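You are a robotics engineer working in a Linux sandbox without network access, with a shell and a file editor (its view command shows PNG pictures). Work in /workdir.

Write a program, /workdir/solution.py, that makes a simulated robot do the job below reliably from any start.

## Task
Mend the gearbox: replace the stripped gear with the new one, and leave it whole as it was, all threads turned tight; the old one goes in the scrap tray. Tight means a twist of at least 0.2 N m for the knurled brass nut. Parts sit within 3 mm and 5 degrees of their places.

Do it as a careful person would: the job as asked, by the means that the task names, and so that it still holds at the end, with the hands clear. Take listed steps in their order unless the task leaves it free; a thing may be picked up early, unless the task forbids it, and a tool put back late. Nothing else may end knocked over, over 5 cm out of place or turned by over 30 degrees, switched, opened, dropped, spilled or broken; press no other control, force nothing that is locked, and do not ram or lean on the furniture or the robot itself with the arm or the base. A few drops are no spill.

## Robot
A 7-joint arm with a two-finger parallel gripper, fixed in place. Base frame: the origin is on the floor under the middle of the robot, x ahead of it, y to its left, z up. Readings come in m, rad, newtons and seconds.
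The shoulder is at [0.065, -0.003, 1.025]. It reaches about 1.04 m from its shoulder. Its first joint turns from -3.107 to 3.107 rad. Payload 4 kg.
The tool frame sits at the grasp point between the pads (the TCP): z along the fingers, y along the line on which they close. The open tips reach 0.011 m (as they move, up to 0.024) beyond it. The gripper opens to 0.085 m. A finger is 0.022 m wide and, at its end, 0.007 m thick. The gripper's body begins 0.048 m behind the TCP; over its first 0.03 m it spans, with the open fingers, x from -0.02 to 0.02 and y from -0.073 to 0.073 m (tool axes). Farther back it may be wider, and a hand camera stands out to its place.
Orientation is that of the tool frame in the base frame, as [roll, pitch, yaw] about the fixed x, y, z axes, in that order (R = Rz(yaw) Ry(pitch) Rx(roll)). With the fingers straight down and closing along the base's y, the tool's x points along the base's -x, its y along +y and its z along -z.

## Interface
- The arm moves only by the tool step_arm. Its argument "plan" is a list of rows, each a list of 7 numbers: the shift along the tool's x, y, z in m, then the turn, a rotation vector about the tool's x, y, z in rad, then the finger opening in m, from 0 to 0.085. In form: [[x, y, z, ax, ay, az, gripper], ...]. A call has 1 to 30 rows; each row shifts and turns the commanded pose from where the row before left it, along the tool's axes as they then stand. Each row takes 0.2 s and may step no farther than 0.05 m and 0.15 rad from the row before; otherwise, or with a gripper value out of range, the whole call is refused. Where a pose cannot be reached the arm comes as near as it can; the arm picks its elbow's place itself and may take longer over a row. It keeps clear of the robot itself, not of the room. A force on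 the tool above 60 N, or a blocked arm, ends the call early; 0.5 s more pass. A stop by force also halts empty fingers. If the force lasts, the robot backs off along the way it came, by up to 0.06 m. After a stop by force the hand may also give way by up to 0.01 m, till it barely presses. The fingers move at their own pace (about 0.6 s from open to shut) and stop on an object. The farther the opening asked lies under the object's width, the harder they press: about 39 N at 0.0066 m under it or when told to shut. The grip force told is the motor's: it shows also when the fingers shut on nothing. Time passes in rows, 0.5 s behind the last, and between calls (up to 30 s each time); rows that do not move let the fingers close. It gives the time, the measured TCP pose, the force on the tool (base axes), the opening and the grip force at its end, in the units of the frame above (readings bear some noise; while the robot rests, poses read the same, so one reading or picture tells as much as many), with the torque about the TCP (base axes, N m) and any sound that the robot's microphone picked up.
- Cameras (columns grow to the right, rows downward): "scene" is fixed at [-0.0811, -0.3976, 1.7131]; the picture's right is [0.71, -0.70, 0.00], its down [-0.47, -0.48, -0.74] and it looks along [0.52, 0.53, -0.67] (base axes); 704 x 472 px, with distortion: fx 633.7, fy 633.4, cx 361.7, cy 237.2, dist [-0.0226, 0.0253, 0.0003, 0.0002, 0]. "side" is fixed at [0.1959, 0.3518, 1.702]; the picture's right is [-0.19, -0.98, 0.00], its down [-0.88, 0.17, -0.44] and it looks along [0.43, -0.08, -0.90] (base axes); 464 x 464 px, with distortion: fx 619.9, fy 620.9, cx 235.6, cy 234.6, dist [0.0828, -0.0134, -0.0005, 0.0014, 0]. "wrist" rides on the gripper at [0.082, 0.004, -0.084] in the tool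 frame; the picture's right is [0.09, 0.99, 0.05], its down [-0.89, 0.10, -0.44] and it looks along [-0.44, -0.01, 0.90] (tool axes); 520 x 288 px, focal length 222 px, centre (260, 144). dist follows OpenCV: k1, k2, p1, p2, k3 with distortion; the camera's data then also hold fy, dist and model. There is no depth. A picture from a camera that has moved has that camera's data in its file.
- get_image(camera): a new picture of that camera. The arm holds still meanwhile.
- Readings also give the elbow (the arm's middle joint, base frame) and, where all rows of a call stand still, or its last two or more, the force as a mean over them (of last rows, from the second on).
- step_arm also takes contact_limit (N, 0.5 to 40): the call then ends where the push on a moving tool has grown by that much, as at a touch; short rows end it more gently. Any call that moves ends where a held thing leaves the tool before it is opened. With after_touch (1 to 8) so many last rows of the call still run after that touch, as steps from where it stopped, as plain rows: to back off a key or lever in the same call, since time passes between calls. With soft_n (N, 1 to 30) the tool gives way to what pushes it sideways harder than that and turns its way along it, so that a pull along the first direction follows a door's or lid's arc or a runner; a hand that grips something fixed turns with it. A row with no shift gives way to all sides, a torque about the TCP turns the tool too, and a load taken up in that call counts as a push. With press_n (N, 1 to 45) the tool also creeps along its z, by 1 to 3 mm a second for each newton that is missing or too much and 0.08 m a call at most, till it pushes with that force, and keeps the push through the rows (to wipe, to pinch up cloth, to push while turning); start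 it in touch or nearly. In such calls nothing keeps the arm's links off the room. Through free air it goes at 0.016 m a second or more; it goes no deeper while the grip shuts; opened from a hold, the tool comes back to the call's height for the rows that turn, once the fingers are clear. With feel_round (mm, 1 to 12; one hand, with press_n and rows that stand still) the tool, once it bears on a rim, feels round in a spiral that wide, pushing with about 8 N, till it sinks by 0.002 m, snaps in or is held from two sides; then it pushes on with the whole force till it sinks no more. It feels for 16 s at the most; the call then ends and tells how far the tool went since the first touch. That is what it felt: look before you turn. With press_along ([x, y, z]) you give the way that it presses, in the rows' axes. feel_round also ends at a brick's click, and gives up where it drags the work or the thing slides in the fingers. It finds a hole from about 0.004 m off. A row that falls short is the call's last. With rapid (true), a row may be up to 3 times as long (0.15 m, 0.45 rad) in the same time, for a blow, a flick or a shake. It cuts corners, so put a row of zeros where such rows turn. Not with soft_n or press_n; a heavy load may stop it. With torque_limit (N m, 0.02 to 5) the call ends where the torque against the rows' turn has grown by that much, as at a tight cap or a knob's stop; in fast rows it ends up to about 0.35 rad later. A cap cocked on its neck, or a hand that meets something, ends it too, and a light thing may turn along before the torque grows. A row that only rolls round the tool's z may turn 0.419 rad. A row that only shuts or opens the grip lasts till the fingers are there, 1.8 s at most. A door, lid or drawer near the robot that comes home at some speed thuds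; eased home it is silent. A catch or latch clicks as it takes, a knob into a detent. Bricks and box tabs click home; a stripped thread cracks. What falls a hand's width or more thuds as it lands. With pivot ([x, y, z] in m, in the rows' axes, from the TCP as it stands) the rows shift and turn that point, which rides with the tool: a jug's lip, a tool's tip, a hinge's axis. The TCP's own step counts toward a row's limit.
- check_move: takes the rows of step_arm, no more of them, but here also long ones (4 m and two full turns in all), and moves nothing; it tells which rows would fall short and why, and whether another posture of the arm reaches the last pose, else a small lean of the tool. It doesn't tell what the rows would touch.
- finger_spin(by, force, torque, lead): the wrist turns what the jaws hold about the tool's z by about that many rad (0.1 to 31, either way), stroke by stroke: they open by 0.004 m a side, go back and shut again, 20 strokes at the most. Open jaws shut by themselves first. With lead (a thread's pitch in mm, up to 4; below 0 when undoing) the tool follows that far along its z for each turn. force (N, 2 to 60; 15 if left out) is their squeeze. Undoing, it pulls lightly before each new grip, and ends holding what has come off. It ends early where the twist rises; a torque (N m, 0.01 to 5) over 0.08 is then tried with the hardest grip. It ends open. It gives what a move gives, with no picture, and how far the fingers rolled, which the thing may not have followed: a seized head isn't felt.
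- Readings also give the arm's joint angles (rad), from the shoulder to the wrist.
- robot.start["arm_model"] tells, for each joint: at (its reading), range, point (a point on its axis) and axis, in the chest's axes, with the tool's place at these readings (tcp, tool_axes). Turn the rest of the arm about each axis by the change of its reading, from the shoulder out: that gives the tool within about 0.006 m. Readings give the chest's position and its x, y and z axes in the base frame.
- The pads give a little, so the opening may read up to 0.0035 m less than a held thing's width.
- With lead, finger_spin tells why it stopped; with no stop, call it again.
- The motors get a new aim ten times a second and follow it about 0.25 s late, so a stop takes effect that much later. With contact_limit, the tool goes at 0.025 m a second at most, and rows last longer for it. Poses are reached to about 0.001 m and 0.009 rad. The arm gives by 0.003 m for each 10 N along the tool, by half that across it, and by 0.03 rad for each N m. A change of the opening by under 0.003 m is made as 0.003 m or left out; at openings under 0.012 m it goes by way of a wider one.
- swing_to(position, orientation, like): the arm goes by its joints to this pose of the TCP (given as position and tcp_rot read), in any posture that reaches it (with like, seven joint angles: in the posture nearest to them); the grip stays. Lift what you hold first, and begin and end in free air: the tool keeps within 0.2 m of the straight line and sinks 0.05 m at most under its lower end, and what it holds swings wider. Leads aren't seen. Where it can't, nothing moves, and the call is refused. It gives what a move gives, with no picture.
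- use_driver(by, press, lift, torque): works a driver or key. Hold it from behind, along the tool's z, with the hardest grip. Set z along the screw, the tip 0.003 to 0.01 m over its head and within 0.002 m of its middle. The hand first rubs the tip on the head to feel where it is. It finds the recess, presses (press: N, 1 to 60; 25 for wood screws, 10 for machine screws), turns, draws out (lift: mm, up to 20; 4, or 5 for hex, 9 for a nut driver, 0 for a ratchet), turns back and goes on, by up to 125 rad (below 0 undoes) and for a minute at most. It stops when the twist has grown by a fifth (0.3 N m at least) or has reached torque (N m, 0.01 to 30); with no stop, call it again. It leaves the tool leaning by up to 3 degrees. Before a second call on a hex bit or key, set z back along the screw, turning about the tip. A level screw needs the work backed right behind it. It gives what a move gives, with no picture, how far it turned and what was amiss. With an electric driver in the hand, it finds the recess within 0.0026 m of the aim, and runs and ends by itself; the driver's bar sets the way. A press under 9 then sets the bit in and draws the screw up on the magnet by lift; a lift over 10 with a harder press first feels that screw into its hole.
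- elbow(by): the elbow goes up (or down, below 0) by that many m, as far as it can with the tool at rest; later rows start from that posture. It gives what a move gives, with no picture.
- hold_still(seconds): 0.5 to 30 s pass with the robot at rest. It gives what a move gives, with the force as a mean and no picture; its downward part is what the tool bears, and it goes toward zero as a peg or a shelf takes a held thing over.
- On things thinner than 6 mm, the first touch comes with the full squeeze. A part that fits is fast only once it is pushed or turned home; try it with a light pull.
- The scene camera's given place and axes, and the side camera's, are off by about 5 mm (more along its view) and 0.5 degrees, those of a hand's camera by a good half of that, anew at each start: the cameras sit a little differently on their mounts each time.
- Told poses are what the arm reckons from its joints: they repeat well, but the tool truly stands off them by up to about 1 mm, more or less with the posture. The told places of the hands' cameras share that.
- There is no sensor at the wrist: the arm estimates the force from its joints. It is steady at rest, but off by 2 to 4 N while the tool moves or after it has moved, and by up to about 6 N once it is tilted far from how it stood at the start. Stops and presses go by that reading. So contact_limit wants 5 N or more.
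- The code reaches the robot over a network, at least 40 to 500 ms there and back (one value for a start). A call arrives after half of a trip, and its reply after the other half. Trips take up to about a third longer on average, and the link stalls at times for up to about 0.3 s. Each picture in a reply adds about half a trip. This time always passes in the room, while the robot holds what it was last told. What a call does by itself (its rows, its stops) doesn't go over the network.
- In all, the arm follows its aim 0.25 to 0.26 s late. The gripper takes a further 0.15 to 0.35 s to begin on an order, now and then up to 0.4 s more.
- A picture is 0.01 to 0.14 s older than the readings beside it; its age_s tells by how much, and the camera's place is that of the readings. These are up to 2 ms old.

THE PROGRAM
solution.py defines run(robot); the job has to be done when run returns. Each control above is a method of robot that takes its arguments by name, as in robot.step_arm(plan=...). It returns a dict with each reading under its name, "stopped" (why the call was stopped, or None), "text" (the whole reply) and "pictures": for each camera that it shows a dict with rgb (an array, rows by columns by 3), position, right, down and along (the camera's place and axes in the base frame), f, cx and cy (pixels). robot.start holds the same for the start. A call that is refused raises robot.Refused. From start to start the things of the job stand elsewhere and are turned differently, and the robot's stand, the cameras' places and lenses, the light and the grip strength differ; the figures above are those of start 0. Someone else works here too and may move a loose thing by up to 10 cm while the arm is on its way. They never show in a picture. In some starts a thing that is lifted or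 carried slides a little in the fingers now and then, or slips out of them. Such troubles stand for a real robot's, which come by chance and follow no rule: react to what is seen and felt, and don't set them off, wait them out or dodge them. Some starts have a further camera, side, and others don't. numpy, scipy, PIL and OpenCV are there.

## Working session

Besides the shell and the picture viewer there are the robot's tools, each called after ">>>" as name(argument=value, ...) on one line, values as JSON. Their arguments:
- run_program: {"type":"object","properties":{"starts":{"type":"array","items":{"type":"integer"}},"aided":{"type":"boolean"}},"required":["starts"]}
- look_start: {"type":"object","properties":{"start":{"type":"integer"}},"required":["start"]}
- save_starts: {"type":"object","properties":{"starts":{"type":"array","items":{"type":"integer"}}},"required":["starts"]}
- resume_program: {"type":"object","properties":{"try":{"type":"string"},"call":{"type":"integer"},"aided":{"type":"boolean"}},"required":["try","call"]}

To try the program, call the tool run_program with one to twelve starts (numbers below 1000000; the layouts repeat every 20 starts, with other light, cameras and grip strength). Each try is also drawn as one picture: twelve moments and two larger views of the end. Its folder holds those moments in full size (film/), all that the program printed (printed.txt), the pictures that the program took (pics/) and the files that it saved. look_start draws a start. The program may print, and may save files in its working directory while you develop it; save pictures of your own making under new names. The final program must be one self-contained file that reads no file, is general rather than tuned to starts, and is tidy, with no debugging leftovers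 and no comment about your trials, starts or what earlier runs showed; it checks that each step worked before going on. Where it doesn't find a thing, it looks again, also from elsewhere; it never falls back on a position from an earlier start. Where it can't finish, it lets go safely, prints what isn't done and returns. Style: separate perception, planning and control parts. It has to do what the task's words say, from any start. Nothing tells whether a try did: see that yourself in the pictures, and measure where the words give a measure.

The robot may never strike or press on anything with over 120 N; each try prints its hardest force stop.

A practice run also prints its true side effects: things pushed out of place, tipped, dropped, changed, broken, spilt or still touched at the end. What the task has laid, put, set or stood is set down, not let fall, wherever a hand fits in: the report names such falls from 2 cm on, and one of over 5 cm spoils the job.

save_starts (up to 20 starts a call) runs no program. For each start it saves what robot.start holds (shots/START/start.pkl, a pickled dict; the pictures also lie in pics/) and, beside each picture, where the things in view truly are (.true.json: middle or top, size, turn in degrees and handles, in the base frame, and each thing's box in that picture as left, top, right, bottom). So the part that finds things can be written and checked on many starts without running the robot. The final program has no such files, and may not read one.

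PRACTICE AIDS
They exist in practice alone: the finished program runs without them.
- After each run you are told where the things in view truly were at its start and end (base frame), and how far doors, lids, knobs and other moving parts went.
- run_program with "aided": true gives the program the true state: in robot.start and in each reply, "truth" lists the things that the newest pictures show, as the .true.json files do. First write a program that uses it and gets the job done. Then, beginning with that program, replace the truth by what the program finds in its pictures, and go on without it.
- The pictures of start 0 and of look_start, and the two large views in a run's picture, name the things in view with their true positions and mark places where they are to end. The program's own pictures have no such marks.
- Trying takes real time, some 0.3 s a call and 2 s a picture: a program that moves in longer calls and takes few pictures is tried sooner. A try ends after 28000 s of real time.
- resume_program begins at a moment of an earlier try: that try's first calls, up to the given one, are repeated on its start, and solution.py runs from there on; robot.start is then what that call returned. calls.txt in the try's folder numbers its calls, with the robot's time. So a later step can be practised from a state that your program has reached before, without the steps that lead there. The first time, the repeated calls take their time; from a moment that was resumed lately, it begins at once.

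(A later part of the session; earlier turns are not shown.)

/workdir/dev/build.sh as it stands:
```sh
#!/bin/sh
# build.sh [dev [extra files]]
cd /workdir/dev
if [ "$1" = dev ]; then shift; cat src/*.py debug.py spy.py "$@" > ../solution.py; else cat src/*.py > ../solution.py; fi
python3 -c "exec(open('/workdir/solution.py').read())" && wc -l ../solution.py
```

```bash
cd /workdir && cat dev/src/30_planning.py
```

```text
# ======================================================================================
# Planning: what the arm reaches, and where the hand fits
# ======================================================================================

class Linkage:
    """The arm's kinematics."""
    HAND_LENGTH, ARM_LENGTH = 0.31, 0.722  # from the wrist to the TCP, and to the shoulder at most
    MOST_ROLL = 2.7

    def __init__(self, start):
        model = start["arm_model"]
        chest = Frame(np.array(start["chest position"], float), np.array(start["chest axes"]).T)
        self.rest, self.limits = np.array(model["at"]), np.array(model["range"])
        self.points, self.axes = chest.to_world(model["point"]), model["axis"] @ chest.axes.T
        self.tool = pose_in(start)
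        self.shoulder = at_height(self.points[0], self.points[1, 2])

    def azimuth(self, point):
        return bearing(point - self.shoulder)

    def yaw_and_lean(self, pose):
        """A pose's attitude, with the yaw counted as the wrist would roll to it."""
        lean = arc(-UP, pose.axes[:, 2])
        unrolled = self.azimuth(pose.origin) - np.pi
        return unrolled + wrap(bearing(turn(-lean) @ -pose.axes[:, 0]) - unrolled), lean

    def between(self, start, end, step, roll):
        """Poses along the straight way to an end, at most a step and a roll apart."""
        (yaw0, lean0), (yaw1, lean1) = self.yaw_and_lean(start), self.yaw_and_lean(end)
        count = 1 + int(max(np.linalg.norm(end.origin - start.origin) / step,
                            (abs(yaw1 - yaw0) + np.linalg.norm(lean1 - lean0)) / roll))
        way = np.linspace([*start.origin, yaw0, *lean0], [*end.origin, yaw1, *lean1], count + 1)
        return [Frame(row[:3], attitude(row[3], row[4:])) for row in way[1:]]

    def pulled_in(self, pose):
        """A pose, drawn towards the robot if the arm is too short for it."""
        wrist = pose.to_world([0, 0, -self.HAND_LENGTH]) - self.shoulder
        excess = np.hypot(*wrist[:2]) - np.sqrt(max(self.ARM_LENGTH ** 2 - wrist[2] ** 2, 0.01))
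        return pose.shifted(-max(excess, 0) * unit(at_height(wrist, 0)))

    def _forward(self, joints):
        link, points, axes = Frame(np.zeros(3)), [], []
        for point, axis, angle in zip(self.points, self.axes, joints - self.rest):
            points.append(link.to_world(point))
            axes.append(link.axes @ axis)
            link = link.carrying(Frame(point - turn(axis * angle) @ point, turn(axis * angle)))
        tool = link.carrying(self.tool)
        return tool, np.hstack([np.cross(axes, tool.origin - points), axes]).T

    def posture(self, pose):
        """Joint angles that reach a pose with the elbow up, or None."""
        azimuth = self.azimuth(pose.origin)
        roll = np.pi - azimuth + self.yaw_and_lean(pose)[0]
        joints = np.array([azimuth, 0.8, 0.0, 1.2, 0.0, 1.15, roll])
        for _ in range(60):
            tool, slopes = self._forward(joints)
            miss = np.concatenate([pose.origin - tool.origin, turn_between(tool.axes, pose.axes)])
            if np.abs(miss).max() < 5e-4:
                inside = np.all((joints > self.limits[:, 0] + 0.05) & (joints < self.limits[:, 1] - 0.05))
                return joints if inside and abs(roll) < self.MOST_ROLL else None
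            slopes[:, 2] = 0
            joints = joints + np.clip(np.linalg.solve(slopes.T @ slopes + 1e-4 * np.eye(7),
                                                      slopes.T @ miss), -0.3, 0.3)
        return None


def filled(block, counts):
    """Points spread through a block of 2 x 2 x 2 corners."""
    shares = [np.linspace([1, 0], [0, 1], count) for count in counts]
    return np.einsum("ai,bj,ck,ijkx->abcx", *shares, block).reshape(-1, 3)


def finger_points(opening):
    return np.vstack([filled(block, (3, 4, 5)) for block in finger_blocks(opening)])


def wrist_points(camera):
    """Points on the gripper's body, the wrist and the camera, in the tool's frame."""
    rings = [raised(circle(0.046, 16), z) for z in np.arange(-0.36, -0.07, 0.02)]
    sides = np.linspace(-0.022, 0.022, 4)
    return np.vstack(rings + [camera.to_world(grid(sides, sides, [-0.03, 0.004])).reshape(-1, 3)])


class Room:
    """Height maps of the bench with one part taken out, each grown sideways by a margin."""
    KNOWN_MARGINS, OTHER_MARGINS = (0.002, 0.005, 0.010), (0.004, 0.016)

    def __init__(self, bench, without=None):
        self.cells = bench.cells
        self.known = self._grown(bench.known_heights(without), self.KNOWN_MARGINS)
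        self.other = self._grown(bench.other_heights(), self.OTHER_MARGINS)

    @staticmethod
    def _grown(heights, margins):
        return [cv2.dilate(heights, disc(round(margin / Bench.CELL))) for margin in margins]

    def depth(self, points, heights):
        """How far points would have to rise to get out of a map."""
        return float((heights[self.cells(points)] - points[:, 2]).max())

    def crowding(self, points):
        """A cost that grows with the number of points close to anything."""
        cells = self.cells(points)
        counts = [np.sum(heights[cells] > points[:, 2]) for heights in self.known[1:] + self.other]
        return float(np.sqrt(counts) @ [0.4, 0.1, 0.4, 0.1])


@dataclass(frozen=True)
class Grasp:
    """A part between the pads."""
    part: Part
    place: Frame  # in the tool's frame
    width: float

    @property
    def loose(self):
        return min(self.width + 0.014, WIDE_OPEN)

    @property
    def tight(self):
        return max(self.width - 0.009, 0.0)

    @property
    def slant(self):
        """The angle between the part's axis and the fingers."""
        return np.pi - self.place.tilt

    @property
    def least_tilt(self):
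        """How near to upright the hand can set the part down, leaning as far as it may."""
        x, y, _ = self.place.axes[:, 2]
        most = MOST_SIDE_LEAN if abs(y) > abs(x) else MOST_BACK_LEAN if x > 0 else MOST_CAMERA_LEAN
        return max(self.slant - most - 0.01, 0.0)

    @property
    def points(self):
        return self.place.to_world(np.vstack([self.part.shape.edges[:, 0], self.part.shape.corners]))


# The tool may lean far with the camera up, but little towards the camera or a finger.
MOST_BACK_LEAN, MOST_CAMERA_LEAN, MOST_SIDE_LEAN = np.radians([60, 30, 36])
FINGER_GAP = 0.0015  # between the fingertips and whatever is under them


class Planner:
    """Chooses the tool's poses for looking, grasping, setting down and travelling."""

    def __init__(self, linkage, camera):
        self.linkage, self.camera = linkage, camera
        self.wrist = wrist_points(camera)

    def hand(self, opening):
        return np.vstack([finger_points(opening), self.wrist])

    def viewpoint(self, target, height, yaw, right=0.0, down=-0.15):
        """The pose at a height from which a target shows at given slopes from the camera's axis."""
        camera = Frame(np.zeros(3), attitude(yaw)).carrying(self.camera)
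        ray = camera.axes @ [right, down, 1]
        eye = target - ray * (target[2] - height - camera.origin[2]) / ray[2]
        return self.linkage.pulled_in(Frame(eye - camera.origin, attitude(yaw)))

    def clear_height(self, room, poses, opening, grasp=None):
        """The lowest height of the TCP at which the hand and its load clear everything."""
        points = self.hand(opening)
        if grasp is not None:
            points = np.vstack([points, grasp.points])
        return max(pose.origin[2] + gap + room.depth(pose.to_world(points), heights)
                   for pose in poses
                   for heights, gap in ((room.known[-1], 0.010), (room.other[-1], 0.015)))

    def _cheapest(self, room, options):
        """Of (cost, pose, grasp) options, the pose and grasp that suit best, or None."""
        best_cost, best = np.inf, None
        for cost, pose, grasp in sorted(options, key=lambda option: option[0]):
            if cost >= best_cost:
                break
            above = pose.shifted(0.04 * UP)
            if apart(self.linkage.pulled_in(above).origin, above.origin) > 0:
                continue
            points = pose.to_world(self.hand(grasp.loose))
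            cost += room.crowding(points)
            if (cost < best_cost and room.depth(points, room.known[0]) < 0.001
                    and self.linkage.posture(pose) is not None):
                best_cost, best = cost, (pose, grasp)
        return best

    def _effort(self, pose, bench):
        """A cost for straying from the attitude in which the hand works on the gearbox."""
        yaw, lean = self.linkage.yaw_and_lean(pose)
        return 0.25 * abs(yaw - self.work_yaw(bench.gearbox)) + np.linalg.norm(lean)

    def work_yaw(self, gearbox):
        """The tool's yaw along the gearbox, taken from the end that rolls the wrist least."""
        sideways = self.linkage.azimuth(gearbox.origin) - 2.0
        return sideways + wrap(gearbox.yaw - sideways, np.pi)

    def _grasp_attitudes(self, place, hold, bench):
        if hold.closing is None:
            axis = place.axes[:, 2]
            level = np.cross(UP, axis) if abs(axis[2]) < 0.97 else bench.gearbox.axes[:, 1]
            first = unit(level - axis * (level @ axis))
            closings = [turn(angle * axis) @ first for angle in np.arange(24) * np.pi / 12]
        else:
            closings = [place.axes[:, hold.closing], -place.axes[:, hold.closing]]
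        for closing in closings:
            if abs(closing[2]) <= np.sin(MOST_SIDE_LEAN):
                down = unit(closing * closing[2] - UP)
                for pitch in np.radians([-30, -20, -10, 0, 10, 20, 30, 45, 60]):
                    yield turn(pitch * closing) @ np.column_stack([np.cross(closing, down), closing, down])

    def grasp(self, bench, room, part):
        """The pose and grasp with which to take a part from where it lies, or None."""
        place, options = bench.places[part], []
        for hold in part.holds:
            width = hold.width * place.scale
            tip, fingers = tip_reach(width), finger_points(width)
            across = np.eye(3)[1 if hold.closing == 2 else 2]
            touch = place.to_world(hold.height * UP + np.linspace(-0.0045, 0.0045, 19)[:, None] * across)
            for axes in self._grasp_attitudes(place, hold, bench):
                # A leaning pad takes the part with its lower corner.
                downhill = np.clip(-1.5 * axes[2, 0], -1, 1)
                on_pad = [0.007 * downhill, 0, tip - 0.007 + 0.0025 * abs(downhill)]
                pose = Frame(touch.mean(axis=0) - axes @ on_pad, axes)
                points = pose.to_world(fingers)
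                into_part = (hold.floor - place.to_local(points)[:, 2].min()) * place.scale
                if into_part > 0 and place.tilt > 1:
                    continue
                pose = pose.shifted(max(0, FINGER_GAP + max(into_part, room.depth(points, room.known[0]))) * UP)
                x, _, z = pose.to_local(touch).T
                overlap = np.mean((np.abs(x) < PAD_HALF_WIDTH) & (z < tip))
                if overlap > 0.35:
                    grasp = Grasp(part, place.within(pose), width)
                    cost = 2 * (1 - overlap) + 10 * width + grasp.slant + 8 * grasp.least_tilt
                    options.append((cost + self._effort(pose, bench), pose, grasp))
        return self._cheapest(room, options)

    def _release(self, bench, room, grasp, places):
        """Of (cost, place) pairs for a held part, the tool's pose for the best one, or None."""
        poses = [(cost, place.carrying(grasp.place.inverse)) for cost, place in places]
        best = self._cheapest(room, [(cost + self._effort(pose, bench), pose, grasp)
                                     for cost, pose in poses])
        return best and best[0]

    def _uprights(self, bench, grasp):
        """A held part's attitudes that are as upright as its grasp allows, all the way round."""
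        for yaw in bench.gearbox.yaw + np.arange(12) * np.pi / 6:
            hanging = attitude(yaw) @ grasp.place.axes
            righting = unit(arc(hanging[:, 2], UP)) * (grasp.slant - grasp.least_tilt)
            yield turn(righting) @ hanging

    def parking(self, bench, room, grasp):
        """The pose that lays a held part on bare mat near the gearbox, or None."""
        free = bench.bare_mat() & (room.known[0] < bench.table + 0.001)
        leeway = ndimage.distance_transform_edt(free) * bench.CELL
        steps = np.arange(-0.26, 0.26, 0.02)
        spots = grid(steps, steps, [0]).reshape(-1, 3) + bench.gearbox.origin
        away = np.linalg.norm(spots - bench.gearbox.origin, axis=1)
        out = np.linalg.norm((spots - self.linkage.shoulder)[:, :2], axis=1)
        places = []
        for axes in self._uprights(bench, grasp):
            margin = leeway[bench.cells(spots[:, None] + grasp.part.shape.edges[::3, 0] @ axes.T)].min(axis=1)
            costs = 3 * away + 10 * np.maximum(out - 0.6, 0) + 20 * np.maximum(0.07 - margin, 0)
            places += [(costs[k], lying_on(grasp.part, Frame(spots[k], axes, grasp.place.scale), bench.table))
                       for k in np.argsort(costs)[:25] if margin[k] > 0.012]
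        return self._release(bench, room, grasp, places)

    def scrapping(self, bench, room, grasp):
        """The pose that lays a held gear in the tray, aslant if the tray is far out, or None."""
        tray = bench.places[TRAY]
        outward = heading(self.linkage.azimuth(tray.origin))
        floor = tray.to_world([0, 0, TRAY_FLOOR])[2]
        places = []
        for yaw, lean, inward in product(np.arange(12) * np.pi / 6, (0, 0.1, 0.2, 0.3, 0.42), (0, 0.01)):
            axes = (turn(lean * np.cross(outward, UP)) @ attitude(bench.gearbox.yaw + yaw)
                    @ grasp.place.axes)
            place = Frame(tray.origin - inward * outward, axes, grasp.place.scale)
            places.append((2 * lean + 20 * inward, lying_on(grasp.part, place, floor)))
        return self._release(bench, room, grasp, places)

    def seating(self, bench, room, grasp):
        """The pose at which a held part is at its seat, or None."""
        seat = seat_of(grasp.part, bench.gearbox)
        ways = [seat.axes] if grasp.part.period else self._uprights(bench, grasp)
        return self._release(bench, room, grasp, [(0, replace(seat, axes=axes)) for axes in ways])
```

```bash
cd /workdir && cat dev/src/50_job.py dev/spy.py dev/debug.py
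```

```text
# ======================================================================================
# The job
# ======================================================================================

ATTEMPTS = 8
HOVER = 0.025
# Where the gearbox is pictured from to calibrate the camera: along, across, above, and the turn.
CALIBRATION_VIEWS = ((0.03, -0.04, 0.11, 0), (0, 0.025, 0.06, 0.85), (0, -0.025, 0.06, -1.7),
                     (0, 0, 0.06, 0))
SURVEY_POINTS = ((-0.12, 0.04), (-0.15, -0.12), (0.06, -0.15), (0.28, -0.12), (0.28, 0.04), (0.1, 0.04))


class Mender:
    """Looks, plans and moves in turn, and checks what came of each step."""

    def __init__(self, robot):
        self.linkage = Linkage(robot.start)
        self.arm = Arm(robot, self.linkage)
        self.camera = WristCamera(robot)
        self.planner = Planner(self.linkage, self.camera.on_tool)
        self.overview_height = self.linkage.shoulder[2] + 0.04
        self.bench = None
        self.fallen = set()  # parts that may lie any way up
        self.nut_tight = False

    # ---- looking ----

    def picture(self):
        picture = self.camera.picture(self.arm.width)
        if self.arm.grasp is not None:
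            held = self.camera.tool_in(picture).carrying(self.arm.grasp.place)
            picture.hide(held.to_world(1.2 * self.arm.grasp.part.shape.corners))
        return picture

    def sweep_for_gearbox(self):
        """Pass the camera over the bench until the gearbox shows."""
        shoulder = self.linkage.shoulder
        levels = shoulder[2] + np.arange(-0.4, -0.1, 0.012)
        azimuths = np.arange(0.9, -1.3, -0.18)
        for radius, order in ((0.52, 1), (0.61, -1), (0.42, 1)):
            pictures = []
            for azimuth in azimuths[::order]:
                station = at_height(shoulder + radius * heading(azimuth), self.overview_height)
                self.arm.swing(Frame(station, attitude(azimuth - np.pi / 2)))
                pictures = pictures[-2:] + [self.picture()]
                gearbox = find_gearbox(pictures, station, 0.3, levels) if len(pictures) == 3 else None
                if gearbox is not None:
                    return gearbox
        raise Unfinished("the gearbox is nowhere to be seen")

    def measure_gearbox(self):
        """Find the gearbox, and calibrate the camera on it by close pictures and a touch."""
        arm, rough = self.arm, self.sweep_for_gearbox()
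        yaw = self.planner.work_yaw(rough)
        over = Frame(rough.origin, turn(yaw * UP))
        stations = [self.linkage.pulled_in(Frame(over.to_world(offset), attitude(yaw + roll)))
                    for *offset, roll in CALIBRATION_VIEWS]
        arm.swing(self.linkage.pulled_in(stations[0].raised_to(self.overview_height)))
        pictures = []
        for station in stations:
            arm.cross(station)
            pictures.append(self.picture())
        rough = find_gearbox(pictures, rough.origin, 0.12,
                             rough.origin[2] + np.arange(-0.03, 0.03, 0.005)) or rough

        above = Frame(rough.origin + 0.055 * UP, attitude(yaw))
        arm.opening = 0.0
        arm.move(above, step=0.002)
        if arm.move(above.shifted(-0.03 * UP), step=0.002, contact_limit=TOUCH):
            raise Unfinished("there is no nut where the pictures show it")
        nut_top = arm.pose.origin[2] - tip_reach(0)
        arm.move(above)

        gearbox, self.camera.mount, score = fit_gearbox(pictures, rough, nut_top)
        if score < FOUND:
            raise Unfinished("the gearbox can't be made out from close by")
        self.camera.balance = colour_balance(pictures, gearbox)
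        self.bench = Bench(gearbox)

    def survey(self, spread=1.0):
        """Pictures of the bench round the gearbox, from high above."""
        yaw = self.planner.work_yaw(self.bench.gearbox)
        ground = Frame(at_height(self.bench.gearbox.origin, self.bench.table), turn(yaw * UP), spread)
        self.rise(self.overview_height)
        if self.arm.grasp is None:
            self.arm.opening = WIDE_OPEN
        pictures = []
        for point in ground.to_world(raised(SURVEY_POINTS, 0)):
            self.arm.cross(self.planner.viewpoint(point, self.overview_height, yaw))
            pictures.append(self.picture())
        return pictures

    def look_at(self, point, distance):
        """Pictures of a point from different sides, as near as the room allows."""
        bench, grasp = self.bench, self.arm.grasp
        room = Room(bench, grasp and grasp.part)
        yaw = self.planner.work_yaw(bench.gearbox)
        pictures = []
        for right, down in ((-0.15, -0.3), (0.4, -0.25 if grasp else -0.05)):
            pose = self.planner.viewpoint(point, point[2] + distance, yaw, right, down)
            while (pose.origin[2] < self.overview_height
                   and pose.origin[2] < self.planner.clear_height(room, [pose], WIDE_OPEN, grasp)):
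                pose = self.planner.viewpoint(point, pose.origin[2] + 0.015, yaw, right, down)
            self.travel(pose, WIDE_OPEN)
            pictures.append(self.picture())
        return pictures

    def take_stock(self):
        """Map the bench, and make sure that the new gear and the tray are there."""
        bench, pictures = self.bench, self.survey()
        for part in (TRAY, NEW_GEAR):
            place = locate(part, pictures, bench.gearbox.origin, 0.45, bench)
            if place is not None:
                bench.places[part] = place
        for picture in pictures:
            bench.note(picture)
        for part in (TRAY, NEW_GEAR):
            if part not in bench.places:
                self.find(part)

    def find(self, part):
        """See from close by where a part is now, searching ever wider if it has gone."""
        bench = self.bench
        misses = 0 if part in bench.places else 3
        for _ in range(ATTEMPTS):
            if misses < 3:
                middle, radius = bench.places[part].origin, (0.13, 0.2, 0.2)[misses]
                pictures = self.look_at(middle, (0.08, 0.19, 0.13)[misses] + 0.04 * (part is TRAY))
            elif misses < 5:
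                middle, radius = bench.gearbox.origin, 0.5
                pictures = self.survey(spread=(0.85, 1.5)[misses - 3])
            else:
                break
            place = on_stud(part, pictures, bench.gearbox) if bench.may_be_on_stud(part) else None
            place = place or locate(part, pictures, middle, radius, bench, part in self.fallen)
            if place is None:
                misses += 1
                continue
            bench.update(part, place, pictures)
            if misses < 3 and apart(place.origin, middle) < 0.04:
                return place
            misses = 0
        raise Unfinished(f"the {part.name} is nowhere to be seen")

    def shift_of_load(self):
        """How far along the pads the held part lies from where it should, or None if it is not seen."""
        picture, grasp = self.camera.picture(self.arm.width), self.arm.grasp
        tool = self.camera.tool_in(picture)
        return shift_in_hand(grasp.part, picture, tool, tool.carrying(grasp.place))

    # ---- moving things ----

    def rise(self, height):
        if height > self.arm.aim.origin[2] + 0.001:
            self.arm.move(self.linkage.pulled_in(self.arm.aim.raised_to(height)), step=0.025)

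    def travel(self, goal, opening=None):
        """Go up, across and down to a pose; empty fingers take the given opening on the way."""
        arm = self.arm
        room = Room(self.bench, arm.grasp and arm.grasp.part)
        opening = arm.opening if arm.grasp else opening
        way = self.linkage.between(arm.aim, goal, step=0.015, roll=0.15)
        height = min(max(self.planner.clear_height(room, way, width, arm.grasp)
                         for width in (arm.width, opening)), self.overview_height)
        self.rise(height)
        if opening != arm.opening:
            arm.set_fingers(opening)
        arm.cross(self.linkage.pulled_in(goal.raised_to(height)))
        if height > goal.origin[2]:
            clear = min(self.planner.clear_height(room, [goal], arm.width, arm.grasp), height)
            arm.move(self.linkage.pulled_in(goal.raised_to(clear)), step=0.02)
            if clear > goal.origin[2] and not arm.feel_to(goal):
                raise Mishap("the hand met something on its way down")

    def take(self, part):
        """Grip a part and lift it free."""
        arm, bench = self.arm, self.bench
        plan = self.planner.grasp(bench, Room(bench, part), part)
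        if plan is None:
            raise Mishap(f"the hand can't get at the {part.name}")
        pose, grasp = plan
        self.travel(pose.shifted(HOVER * UP), grasp.loose)
        mounted = bench.is_on_stud(part)
        if not mounted:
            place = tracked(part, self.picture(), bench.places[part])
            if place is None:
                raise Mishap(f"the {part.name} has been moved")
            bench.places[part], pose = place, place.carrying(grasp.place.inverse)
        arm.feel_to(pose)
        if arm.pose.origin[2] > pose.origin[2] + 0.003:
            raise Mishap(f"the fingers can't get down round the {part.name}")

        # Closing pads centre the part between them.
        offset = arm.pose.to_local(bench.places[part].origin) * [1, 0, 1]
        grasp = replace(grasp, place=replace(grasp.place, origin=offset))
        if part is NUT and mounted and bench.rise_over_seat(NUT) < THREAD_TOP + 0.002:
            self.nut_tight = False
            arm.unscrew(grasp)
        else:
            arm.close_on(grasp)
            arm.grasp = replace(grasp, place=grasp.place.shifted([self.shift_of_load() or 0, 0, 0]))
        lift = bench.entry_height(part) - bench.rise_over_seat(part) if mounted else 0.005
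        if not arm.feel_to(arm.aim.shifted((lift + 0.003) * UP), force=25):
            arm.let_go()
            raise Mishap(f"the {part.name} is stuck")

    def release(self):
        """Open the fingers and lift them off the part."""
        arm = self.arm
        self.bench.places[arm.grasp.part] = arm.pose.carrying(arm.grasp.place)
        arm.let_go()
        arm.move(arm.aim.shifted(HOVER * UP), step=0.008)

    def lower_to(self, pose):
        """Lower the held part until it bears. Returns whether that was about where it should."""
        self.arm.move(pose.shifted(-0.008 * UP), step=0.002, contact_limit=TOUCH)
        return self.arm.pose.origin[2] < pose.origin[2] + 0.008

    def park(self):
        """Lay the held part on the mat, as upright as the grasp allows."""
        arm, bench, grasp = self.arm, self.bench, self.arm.grasp
        for _ in range(3):
            pose = self.planner.parking(bench, Room(bench, grasp.part), grasp)
            if pose is None:
                break
            self.travel(pose.shifted(0.016 * UP))
            if self.lower_to(pose):
                self.release()
                return
            bench.note_obstacle(grasp.part, arm.pose.carrying(grasp.place))
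        raise Unfinished(f"there is no room to lay down the {grasp.part.name}")

    def scrap(self):
        """Lay the held gear in the tray."""
        bench, grasp = self.bench, self.arm.grasp
        for _ in range(4):
            self.find(TRAY)
            pose = self.planner.scrapping(bench, Room(bench, grasp.part), grasp)
            if pose is None:
                break
            self.travel(pose.shifted(0.03 * UP))
            if tracked(TRAY, self.picture(), bench.places[TRAY]) and self.lower_to(pose):
                self.release()
                return
        raise Mishap("the gear can't be laid in the tray")

    def thread_on(self, rest=0.0):
        """Lower the held part over the stud, to a height above its seat."""
        arm, bench, part = self.arm, self.bench, self.arm.grasp.part
        if arm.grasp.slant > 0.06:
            raise Mishap(f"the {part.name} has to be gripped anew, squarely")
        pose = self.planner.seating(bench, Room(bench, part), arm.grasp)
        if pose is None:
            raise Mishap(f"the {part.name} can't be fitted as it is held")
        self.travel(pose.shifted((bench.entry_height(part) + 0.012) * UP))
        shift = self.shift_of_load()
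        if shift is None or abs(shift) > 0.0012:
            raise Mishap(f"the {part.name} has slid in the fingers")
        arm.feel_to(pose.shifted((rest - 0.004) * UP))
        for searches in range(4):
            if arm.pose.origin[2] < pose.origin[2] + rest + 0.0025:
                return
            if searches < 3:
                arm.feel_round()
        raise Mishap(f"the {part.name} doesn't go down over the stud")

    def fit(self):
        self.thread_on()
        self.release()

    def screw_on(self):
        arm, bench = self.arm, self.bench
        self.thread_on(rest=THREAD_TOP)
        if not (arm.start_thread() or arm.start_thread()):
            raise Mishap("the nut's thread doesn't catch")
        bench.places[NUT] = seat_of(NUT, bench.gearbox)
        self.nut_tight = arm.tighten()
        arm.move(arm.aim.shifted(HOVER * UP), step=0.008)

    def free_hand(self):
        """After a mishap: lay down what is still held, or note where it was lost."""
        arm = self.arm
        for _ in range(3):
            if arm.holding:
                with suppress(Mishap):
                    self.park()
        if arm.holding:
            raise Unfinished(f"the {arm.grasp.part.name} can't be laid down")
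        if arm.grasp is not None:
            part, held = arm.grasp.part, arm.pose.carrying(arm.grasp.place)
            self.fallen.add(part)
            self.release()
            ground = Room(self.bench, part).known[0][self.bench.cells(held.origin)]
            self.bench.places[part] = lying_on(part, held, ground)

    def bring(self, part, deliver, arrived, look_first=True):
        """Take a part and deliver it, until it is seen to have arrived."""
        for attempt in range(ATTEMPTS + 1):
            if attempt or look_first:
                self.find(part)
                if arrived(part):
                    return
            if attempt < ATTEMPTS:
                try:
                    self.take(part)
                    deliver()
                except Mishap as mishap:
                    print(f"Trying again: {mishap}.")
                    self.free_hand()
        raise Unfinished(f"the {part.name} didn't get there in {ATTEMPTS} attempts")

    def withdraw(self):
        """Set down whatever is still held, and take the hand clear."""
        arm = self.arm
        with suppress(Mishap, Unfinished):
            self.free_hand()
        with suppress(Mishap):
            if arm.holding:
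                arm.feel_to(replace(arm.aim, origin=at_height(arm.aim.origin, self.bench.table)))
                self.release()
        arm.grasp = None
        with suppress(Mishap):
            self.rise(self.overview_height)

    # ---- the steps ----

    def open_up(self):
        for part in (NUT, BRIDGE):
            self.bring(part, self.park, self.bench.is_aside, look_first=False)

    def scrap_old_gear(self):
        self.bring(OLD_GEAR, self.scrap, self.bench.is_in_tray,
                   look_first=not self.bench.is_seated(OLD_GEAR))

    def fit_new_gear(self):
        self.bring(NEW_GEAR, self.fit, self.bench.is_seated)

    def fit_bridge(self):
        self.bring(BRIDGE, self.fit, self.bench.is_seated)

    def fit_nut(self):
        self.bring(NUT, self.screw_on, lambda nut: self.nut_tight and self.bench.is_seated(nut))


def run(robot):
    mender = Mender(robot)
    steps = [("find the gearbox", mender.measure_gearbox),
             ("find the new gear and the tray", mender.take_stock),
             ("take off the nut and the bridge", mender.open_up),
             ("put the stripped gear in the tray", mender.scrap_old_gear),
             ("fit the new gear", mender.fit_new_gear),
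             ("put the bridge back", mender.fit_bridge),
             ("screw the nut tight", mender.fit_nut),
             ("see that the stripped gear is still in the tray", mender.scrap_old_gear)]
    try:
        while steps:
            steps[0][1]()
            steps.pop(0)
        print("Done: the gearbox is mended and the stripped gear lies in the tray.")
    except (Mishap, Unfinished) as trouble:
        print(f"Stopped, as {trouble}. Not done: {'; '.join(name for name, _ in steps)}.")
    finally:
        mender.withdraw()


def _d(f):
    if f is None: return None
    if isinstance(f,tuple): return tuple(_d(v) for v in f)
    if isinstance(f,Frame): return '[%.1f %.1f %.1f y%.0f t%.0f]'%(*(f.origin*1e3),np.degrees(f.yaw),np.degrees(f.tilt))
    if isinstance(f,Grasp): return 'G'+_d(f.place)
    if isinstance(f,(float,np.floating)): return round(float(f),4)
    if isinstance(f,np.ndarray): return np.round(f*1e3,1).tolist()
    return f
def _spy(owner,name):
    get,put=(owner.__getitem__,owner.__setitem__) if isinstance(owner,dict) else (lambda n:getattr(owner,n),lambda n,v:setattr(owner,n,v))
    f=get(name)
    def spy(*a,**k):
        t=_time.process_time(); r=f(*a,**k)
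        LOG.note(name,*[v.name for v in a if isinstance(v,Part)],k or '',_d(r),'%.1fs'%(_time.process_time()-t)); return r
    put(name,spy)
for _n in('best_match','on_stud','tracked','shift_in_hand','find_gearbox'): _spy(globals(),_n)
for _n in('grasp','parking','scrapping','seating'): _spy(Planner,_n)
_spy(Arm,'start_thread')
_bring=Mender.bring
def _save(m,name):
    b=m.bench; _pickle.dump(dict(mount=m.camera.mount,bal=m.camera.balance,box=vars(b.gearbox),places={p.name:vars(f) for p,f in b.places.items()},votes=__import__('zlib').compress(b.votes.tobytes(),1),call=LOG.k),open(name,'wb'))
def bring(self,part,*a,**k):
    LOG.note('=== BRING',part.name,a[0].__name__); _save(self,'state%03d.pkl'%LOG.k); _bring(self,part,*a,**k)
Mender.bring=bring
_print=print
def print(*a,**k):
    _print(*a,**k)
    if 'file' not in k: LOG.note('PRINT',*a)


import pickle as _pickle, sys as _sys, time as _time
class _Log:
    def __init__(s, robot):
        s.r=robot; s.start=robot.start; s.Refused=robot.Refused; s.n=0; s.k=0; s.last=robot.start; s.f=open('log.txt','w'); s.tag=None
        _pickle.dump(robot.start,open('start.pkl','wb'))
    def note(s,*a):
        print('  #',*a,file=s.f); s.f.flush()
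    def __getattr__(s,name):
        def call(**kw):
            if s.k>900: raise SystemExit("call cap")
            try: o=getattr(s.r,name)(**kw)
            except s.Refused as e:
                s.k+=1; print(s.k,name,'REFUSED',e,file=s.f); s.f.flush(); raise
            s.k+=1
            fr=_sys._getframe(1); st=[]
            while fr and fr.f_code.co_name not in('run',): st+=[fr.f_code.co_name]*(fr.f_code.co_name not in('picture','spy','move')); fr=fr.f_back
            if name=='get_image':
                tag=s.tag or (st[0] if st else 'x'); s.tag=None
                d=dict(o,reading={k:v for k,v in s.last.items() if k not in('pictures','truth')},stack=st,call=s.k)
                d['pictures']={c:dict(p,rgb=None,png=cv2.imencode('.png',p['rgb'])[1]) for c,p in o['pictures'].items()}
                _pickle.dump(d,open(f'p{s.n:03d}_{tag}.pkl','wb'))
                tr=' '.join(f"{t['name'].split()[0]}{t['centre']}y{t['yaw']:.0f}t{t['tilt']}" for t in o.get('truth') or [] if 'centre' in t and t['name'] in('new gear','bearing bridge','knurled brass nut','stripped gear') and np.linalg.norm(np.array(t['centre'])-s.last['position'])<0.06)
                print(s.k,'PIC',s.n,tag,kw['camera'],tr,file=s.f); s.n+=1
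            elif 'position' in o:
                s.last=o
                ex={k:v for k,v in o.items() if k not in ('stopped','text','time_s','position','tcp_rot','wrist_force','moment','gripper_width','grip_force','joint angles','elbow','chest position','chest axes','truth','pictures','arm_model','mean force') and not k.startswith('joints allow') and not k.startswith('stopped')}
                stop=(o['stopped'] or '').replace("the force on the tool changed by as much as was asked; the commanded pose now lies on the row's line, as far along as the tool got",'TOUCH')
                print(s.k,o['time_s'],name if name!='step_arm' else '','<'.join(st[1:3]),{k:(round(v,3) if isinstance(v,float) else v) for k,v in kw.items() if k not in('plan','position','orientation','like')} or '',o['position'],o['tcp_rot'],'F',o['wrist_force'],'M',o['moment'][2],'w',o['gripper_width'],o['grip_force'],ex or '',stop,file=s.f)
            s.f.flush()
            return o
        return call
_run=run
def run(robot):
    global LOG
    LOG=_Log(robot); t=_time.time(); c=_time.process_time()
    _run(LOG)
    print('real %.0f cpu %.0f'%(_time.time()-t,_time.process_time()-c))
```

```bash
cd /workdir && dev/build.sh dev
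```

```text
1707 ../solution.py
```

>>> run_program(starts=[1,6,9], aided=true)

```text
start 1: the program ran to its end; ended at 435 s after 82 calls; force stops 0; side effects: none; picture: runs/013_start1/film.png
truly, at the start (base frame, m): output gear middle [0.633, 0.218, 0.777], turned -93.0 degrees; new gear middle [0.628, 0.127, 0.744], turned -61.0 degrees; bearing bridge middle [0.636, 0.27, 0.793], turned -93.0 degrees; knurled brass nut middle [0.635, 0.263, 0.806], turned -93.0 degrees; stripped gear middle [0.635, 0.263, 0.777], turned -93.0 degrees; scrap tray top [0.616, -0.01, 0.738], turned -98.0 degrees
truly, at the end (base frame, m): output gear middle [0.633, 0.218, 0.777], turned -93.0 degrees; new gear middle [0.628, 0.127, 0.744], turned -61.0 degrees; bearing bridge middle [0.636, 0.271, 0.793], turned -93.0 degrees; knurled brass nut middle [0.536, 0.123, 0.741], turned -137.0 degrees; stripped gear middle [0.635, 0.263, 0.777], turned -93.0 degrees; scrap tray top [0.616, -0.01, 0.738], turned -98.0 degrees; leaflet middle [0.843, 0.34, 0.87], turned -92.0 degrees; scrap tray middle [0.616, -0.01, 0.745], turned -98.0 degrees
Stopped, as there is no room to lay down the bearing bridge. Not done: take off the nut and the bridge; put the stripped gear in the tray; fit the new gear; put the bridge back; screw the nut tight; see that the stripped gear is still in the tray.
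real 296 cpu 8

start 6: the program ran to its end; ended at 1189 s after 438 calls; force stops 2, the hardest at 87 N; side effects: none; picture: runs/013_start6/film.png
truly, at the start (base frame, m): output gear middle [0.675, 0.163, 0.778], turned -90.0 degrees; new gear middle [0.793, 0.134, 0.746], turned 161.0 degrees; bearing bridge middle [0.675, 0.213, 0.794], turned -90.0 degrees; knurled brass nut middle [0.675, 0.205, 0.806], turned -178.0 degrees; stripped gear middle [0.675, 0.205, 0.778], turned -90.0 degrees; scrap tray top [0.704, 0.0, 0.74], turned -59.0 degrees; knurled nut middle [0.571, -0.135, 0.743], turned -75.0 degrees; red lamp middle [0.639, -0.12, 0.749], turned -40.0 degrees; scrap tray middle [0.704, 0.0, 0.746], turned -59.0 degrees
truly, at the end (base frame, m): output gear middle [0.675, 0.163, 0.778], turned -87.0 degrees; new gear middle [0.675, 0.205, 0.778], turned 73.0 degrees; bearing bridge middle [0.675, 0.212, 0.794], turned -90.0 degrees; knurled brass nut middle [0.675, 0.205, 0.811], turned -164.0 degrees; stripped gear middle [0.704, -0.001, 0.75], turned -99.0 degrees; scrap tray top [0.704, 0.0, 0.74], turned -59.0 degrees; scrap tray middle [0.704, 0.0, 0.746], turned -59.0 degrees; leaflet middle [0.993, 0.19, 0.873], turned -84.0 degrees
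Trying again: the new gear has to be gripped anew, squarely.
Trying again: the nut's thread doesn't catch.
Trying again: the nut's thread doesn't catch.
Trying again: the nut's thread doesn't catch.
Trying again: the nut's thread doesn't catch.
Trying again: the nut's thread doesn't catch.
Trying again: the nut's thread doesn't catch.
Trying again: the nut's thread doesn't catch.
Trying again: the nut's thread doesn't catch.
Stopped, as the brass nut didn't get there in 8 attempts. Not done: screw the nut tight; see that the stripped gear is still in the tray.
real 774 cpu 22

start 9: the program ran to its end; ended at 1001 s after 447 calls; force stops 10, the hardest at 68 N; side effects: none; picture: runs/013_start9/film.png
truly, at the start (base frame, m): output gear middle [0.581, 0.136, 0.784], turned -95.0 degrees; new gear middle [0.516, 0.103, 0.752], turned 109.0 degrees; bearing bridge middle [0.586, 0.186, 0.8], turned -95.0 degrees; knurled brass nut middle [0.585, 0.179, 0.813], turned -94.0 degrees; stripped gear middle [0.585, 0.179, 0.784], turned -95.0 degrees; scrap tray top [0.712, -0.067, 0.746], turned -106.0 degrees; red lamp middle [0.514, -0.158, 0.753], turned -141.0 degrees; square pillar middle [0.644, -0.158, 0.809], turned -120.0 degrees; scrap tray middle [0.712, -0.067, 0.753], turned -106.0 degrees; pillar stand middle [0.644, -0.158, 0.752], turned -120.0 degrees; knurled nut middle [0.466, -0.233, 0.749], turned -70.0 degrees
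truly, at the end (base frame, m): output gear middle [0.581, 0.135, 0.784], turned -94.0 degrees; new gear middle [0.585, 0.179, 0.784], turned 158.0 degrees; bearing bridge middle [0.586, 0.186, 0.8], turned -95.0 degrees; knurled brass nut middle [0.585, 0.179, 0.818], turned 9.0 degrees; stripped gear middle [0.714, -0.066, 0.756], turned -35.0 degrees; scrap tray top [0.712, -0.067, 0.746], turned -106.0 degrees; square pillar middle [0.644, -0.158, 0.809], turned -120.0 degrees; red lamp middle [0.514, -0.158, 0.753], turned -141.0 degrees; scrap tray middle [0.712, -0.067, 0.753], turned -106.0 degrees
Trying again: the new gear has slid in the fingers.
Trying again: the nut's thread doesn't catch.
Trying again: the brass nut has slid in the fingers.
Trying again: the nut's thread doesn't catch.
Trying again: the nut's thread doesn't catch.
Trying again: the brass nut has slid in the fingers.
Trying again: the nut's thread doesn't catch.
Trying again: the nut's thread doesn't catch.
Trying again: the nut's thread doesn't catch.
Stopped, as the brass nut didn't get there in 8 attempts. Not done: screw the nut tight; see that the stripped gear is still in the tray.
real 670 cpu 26
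```

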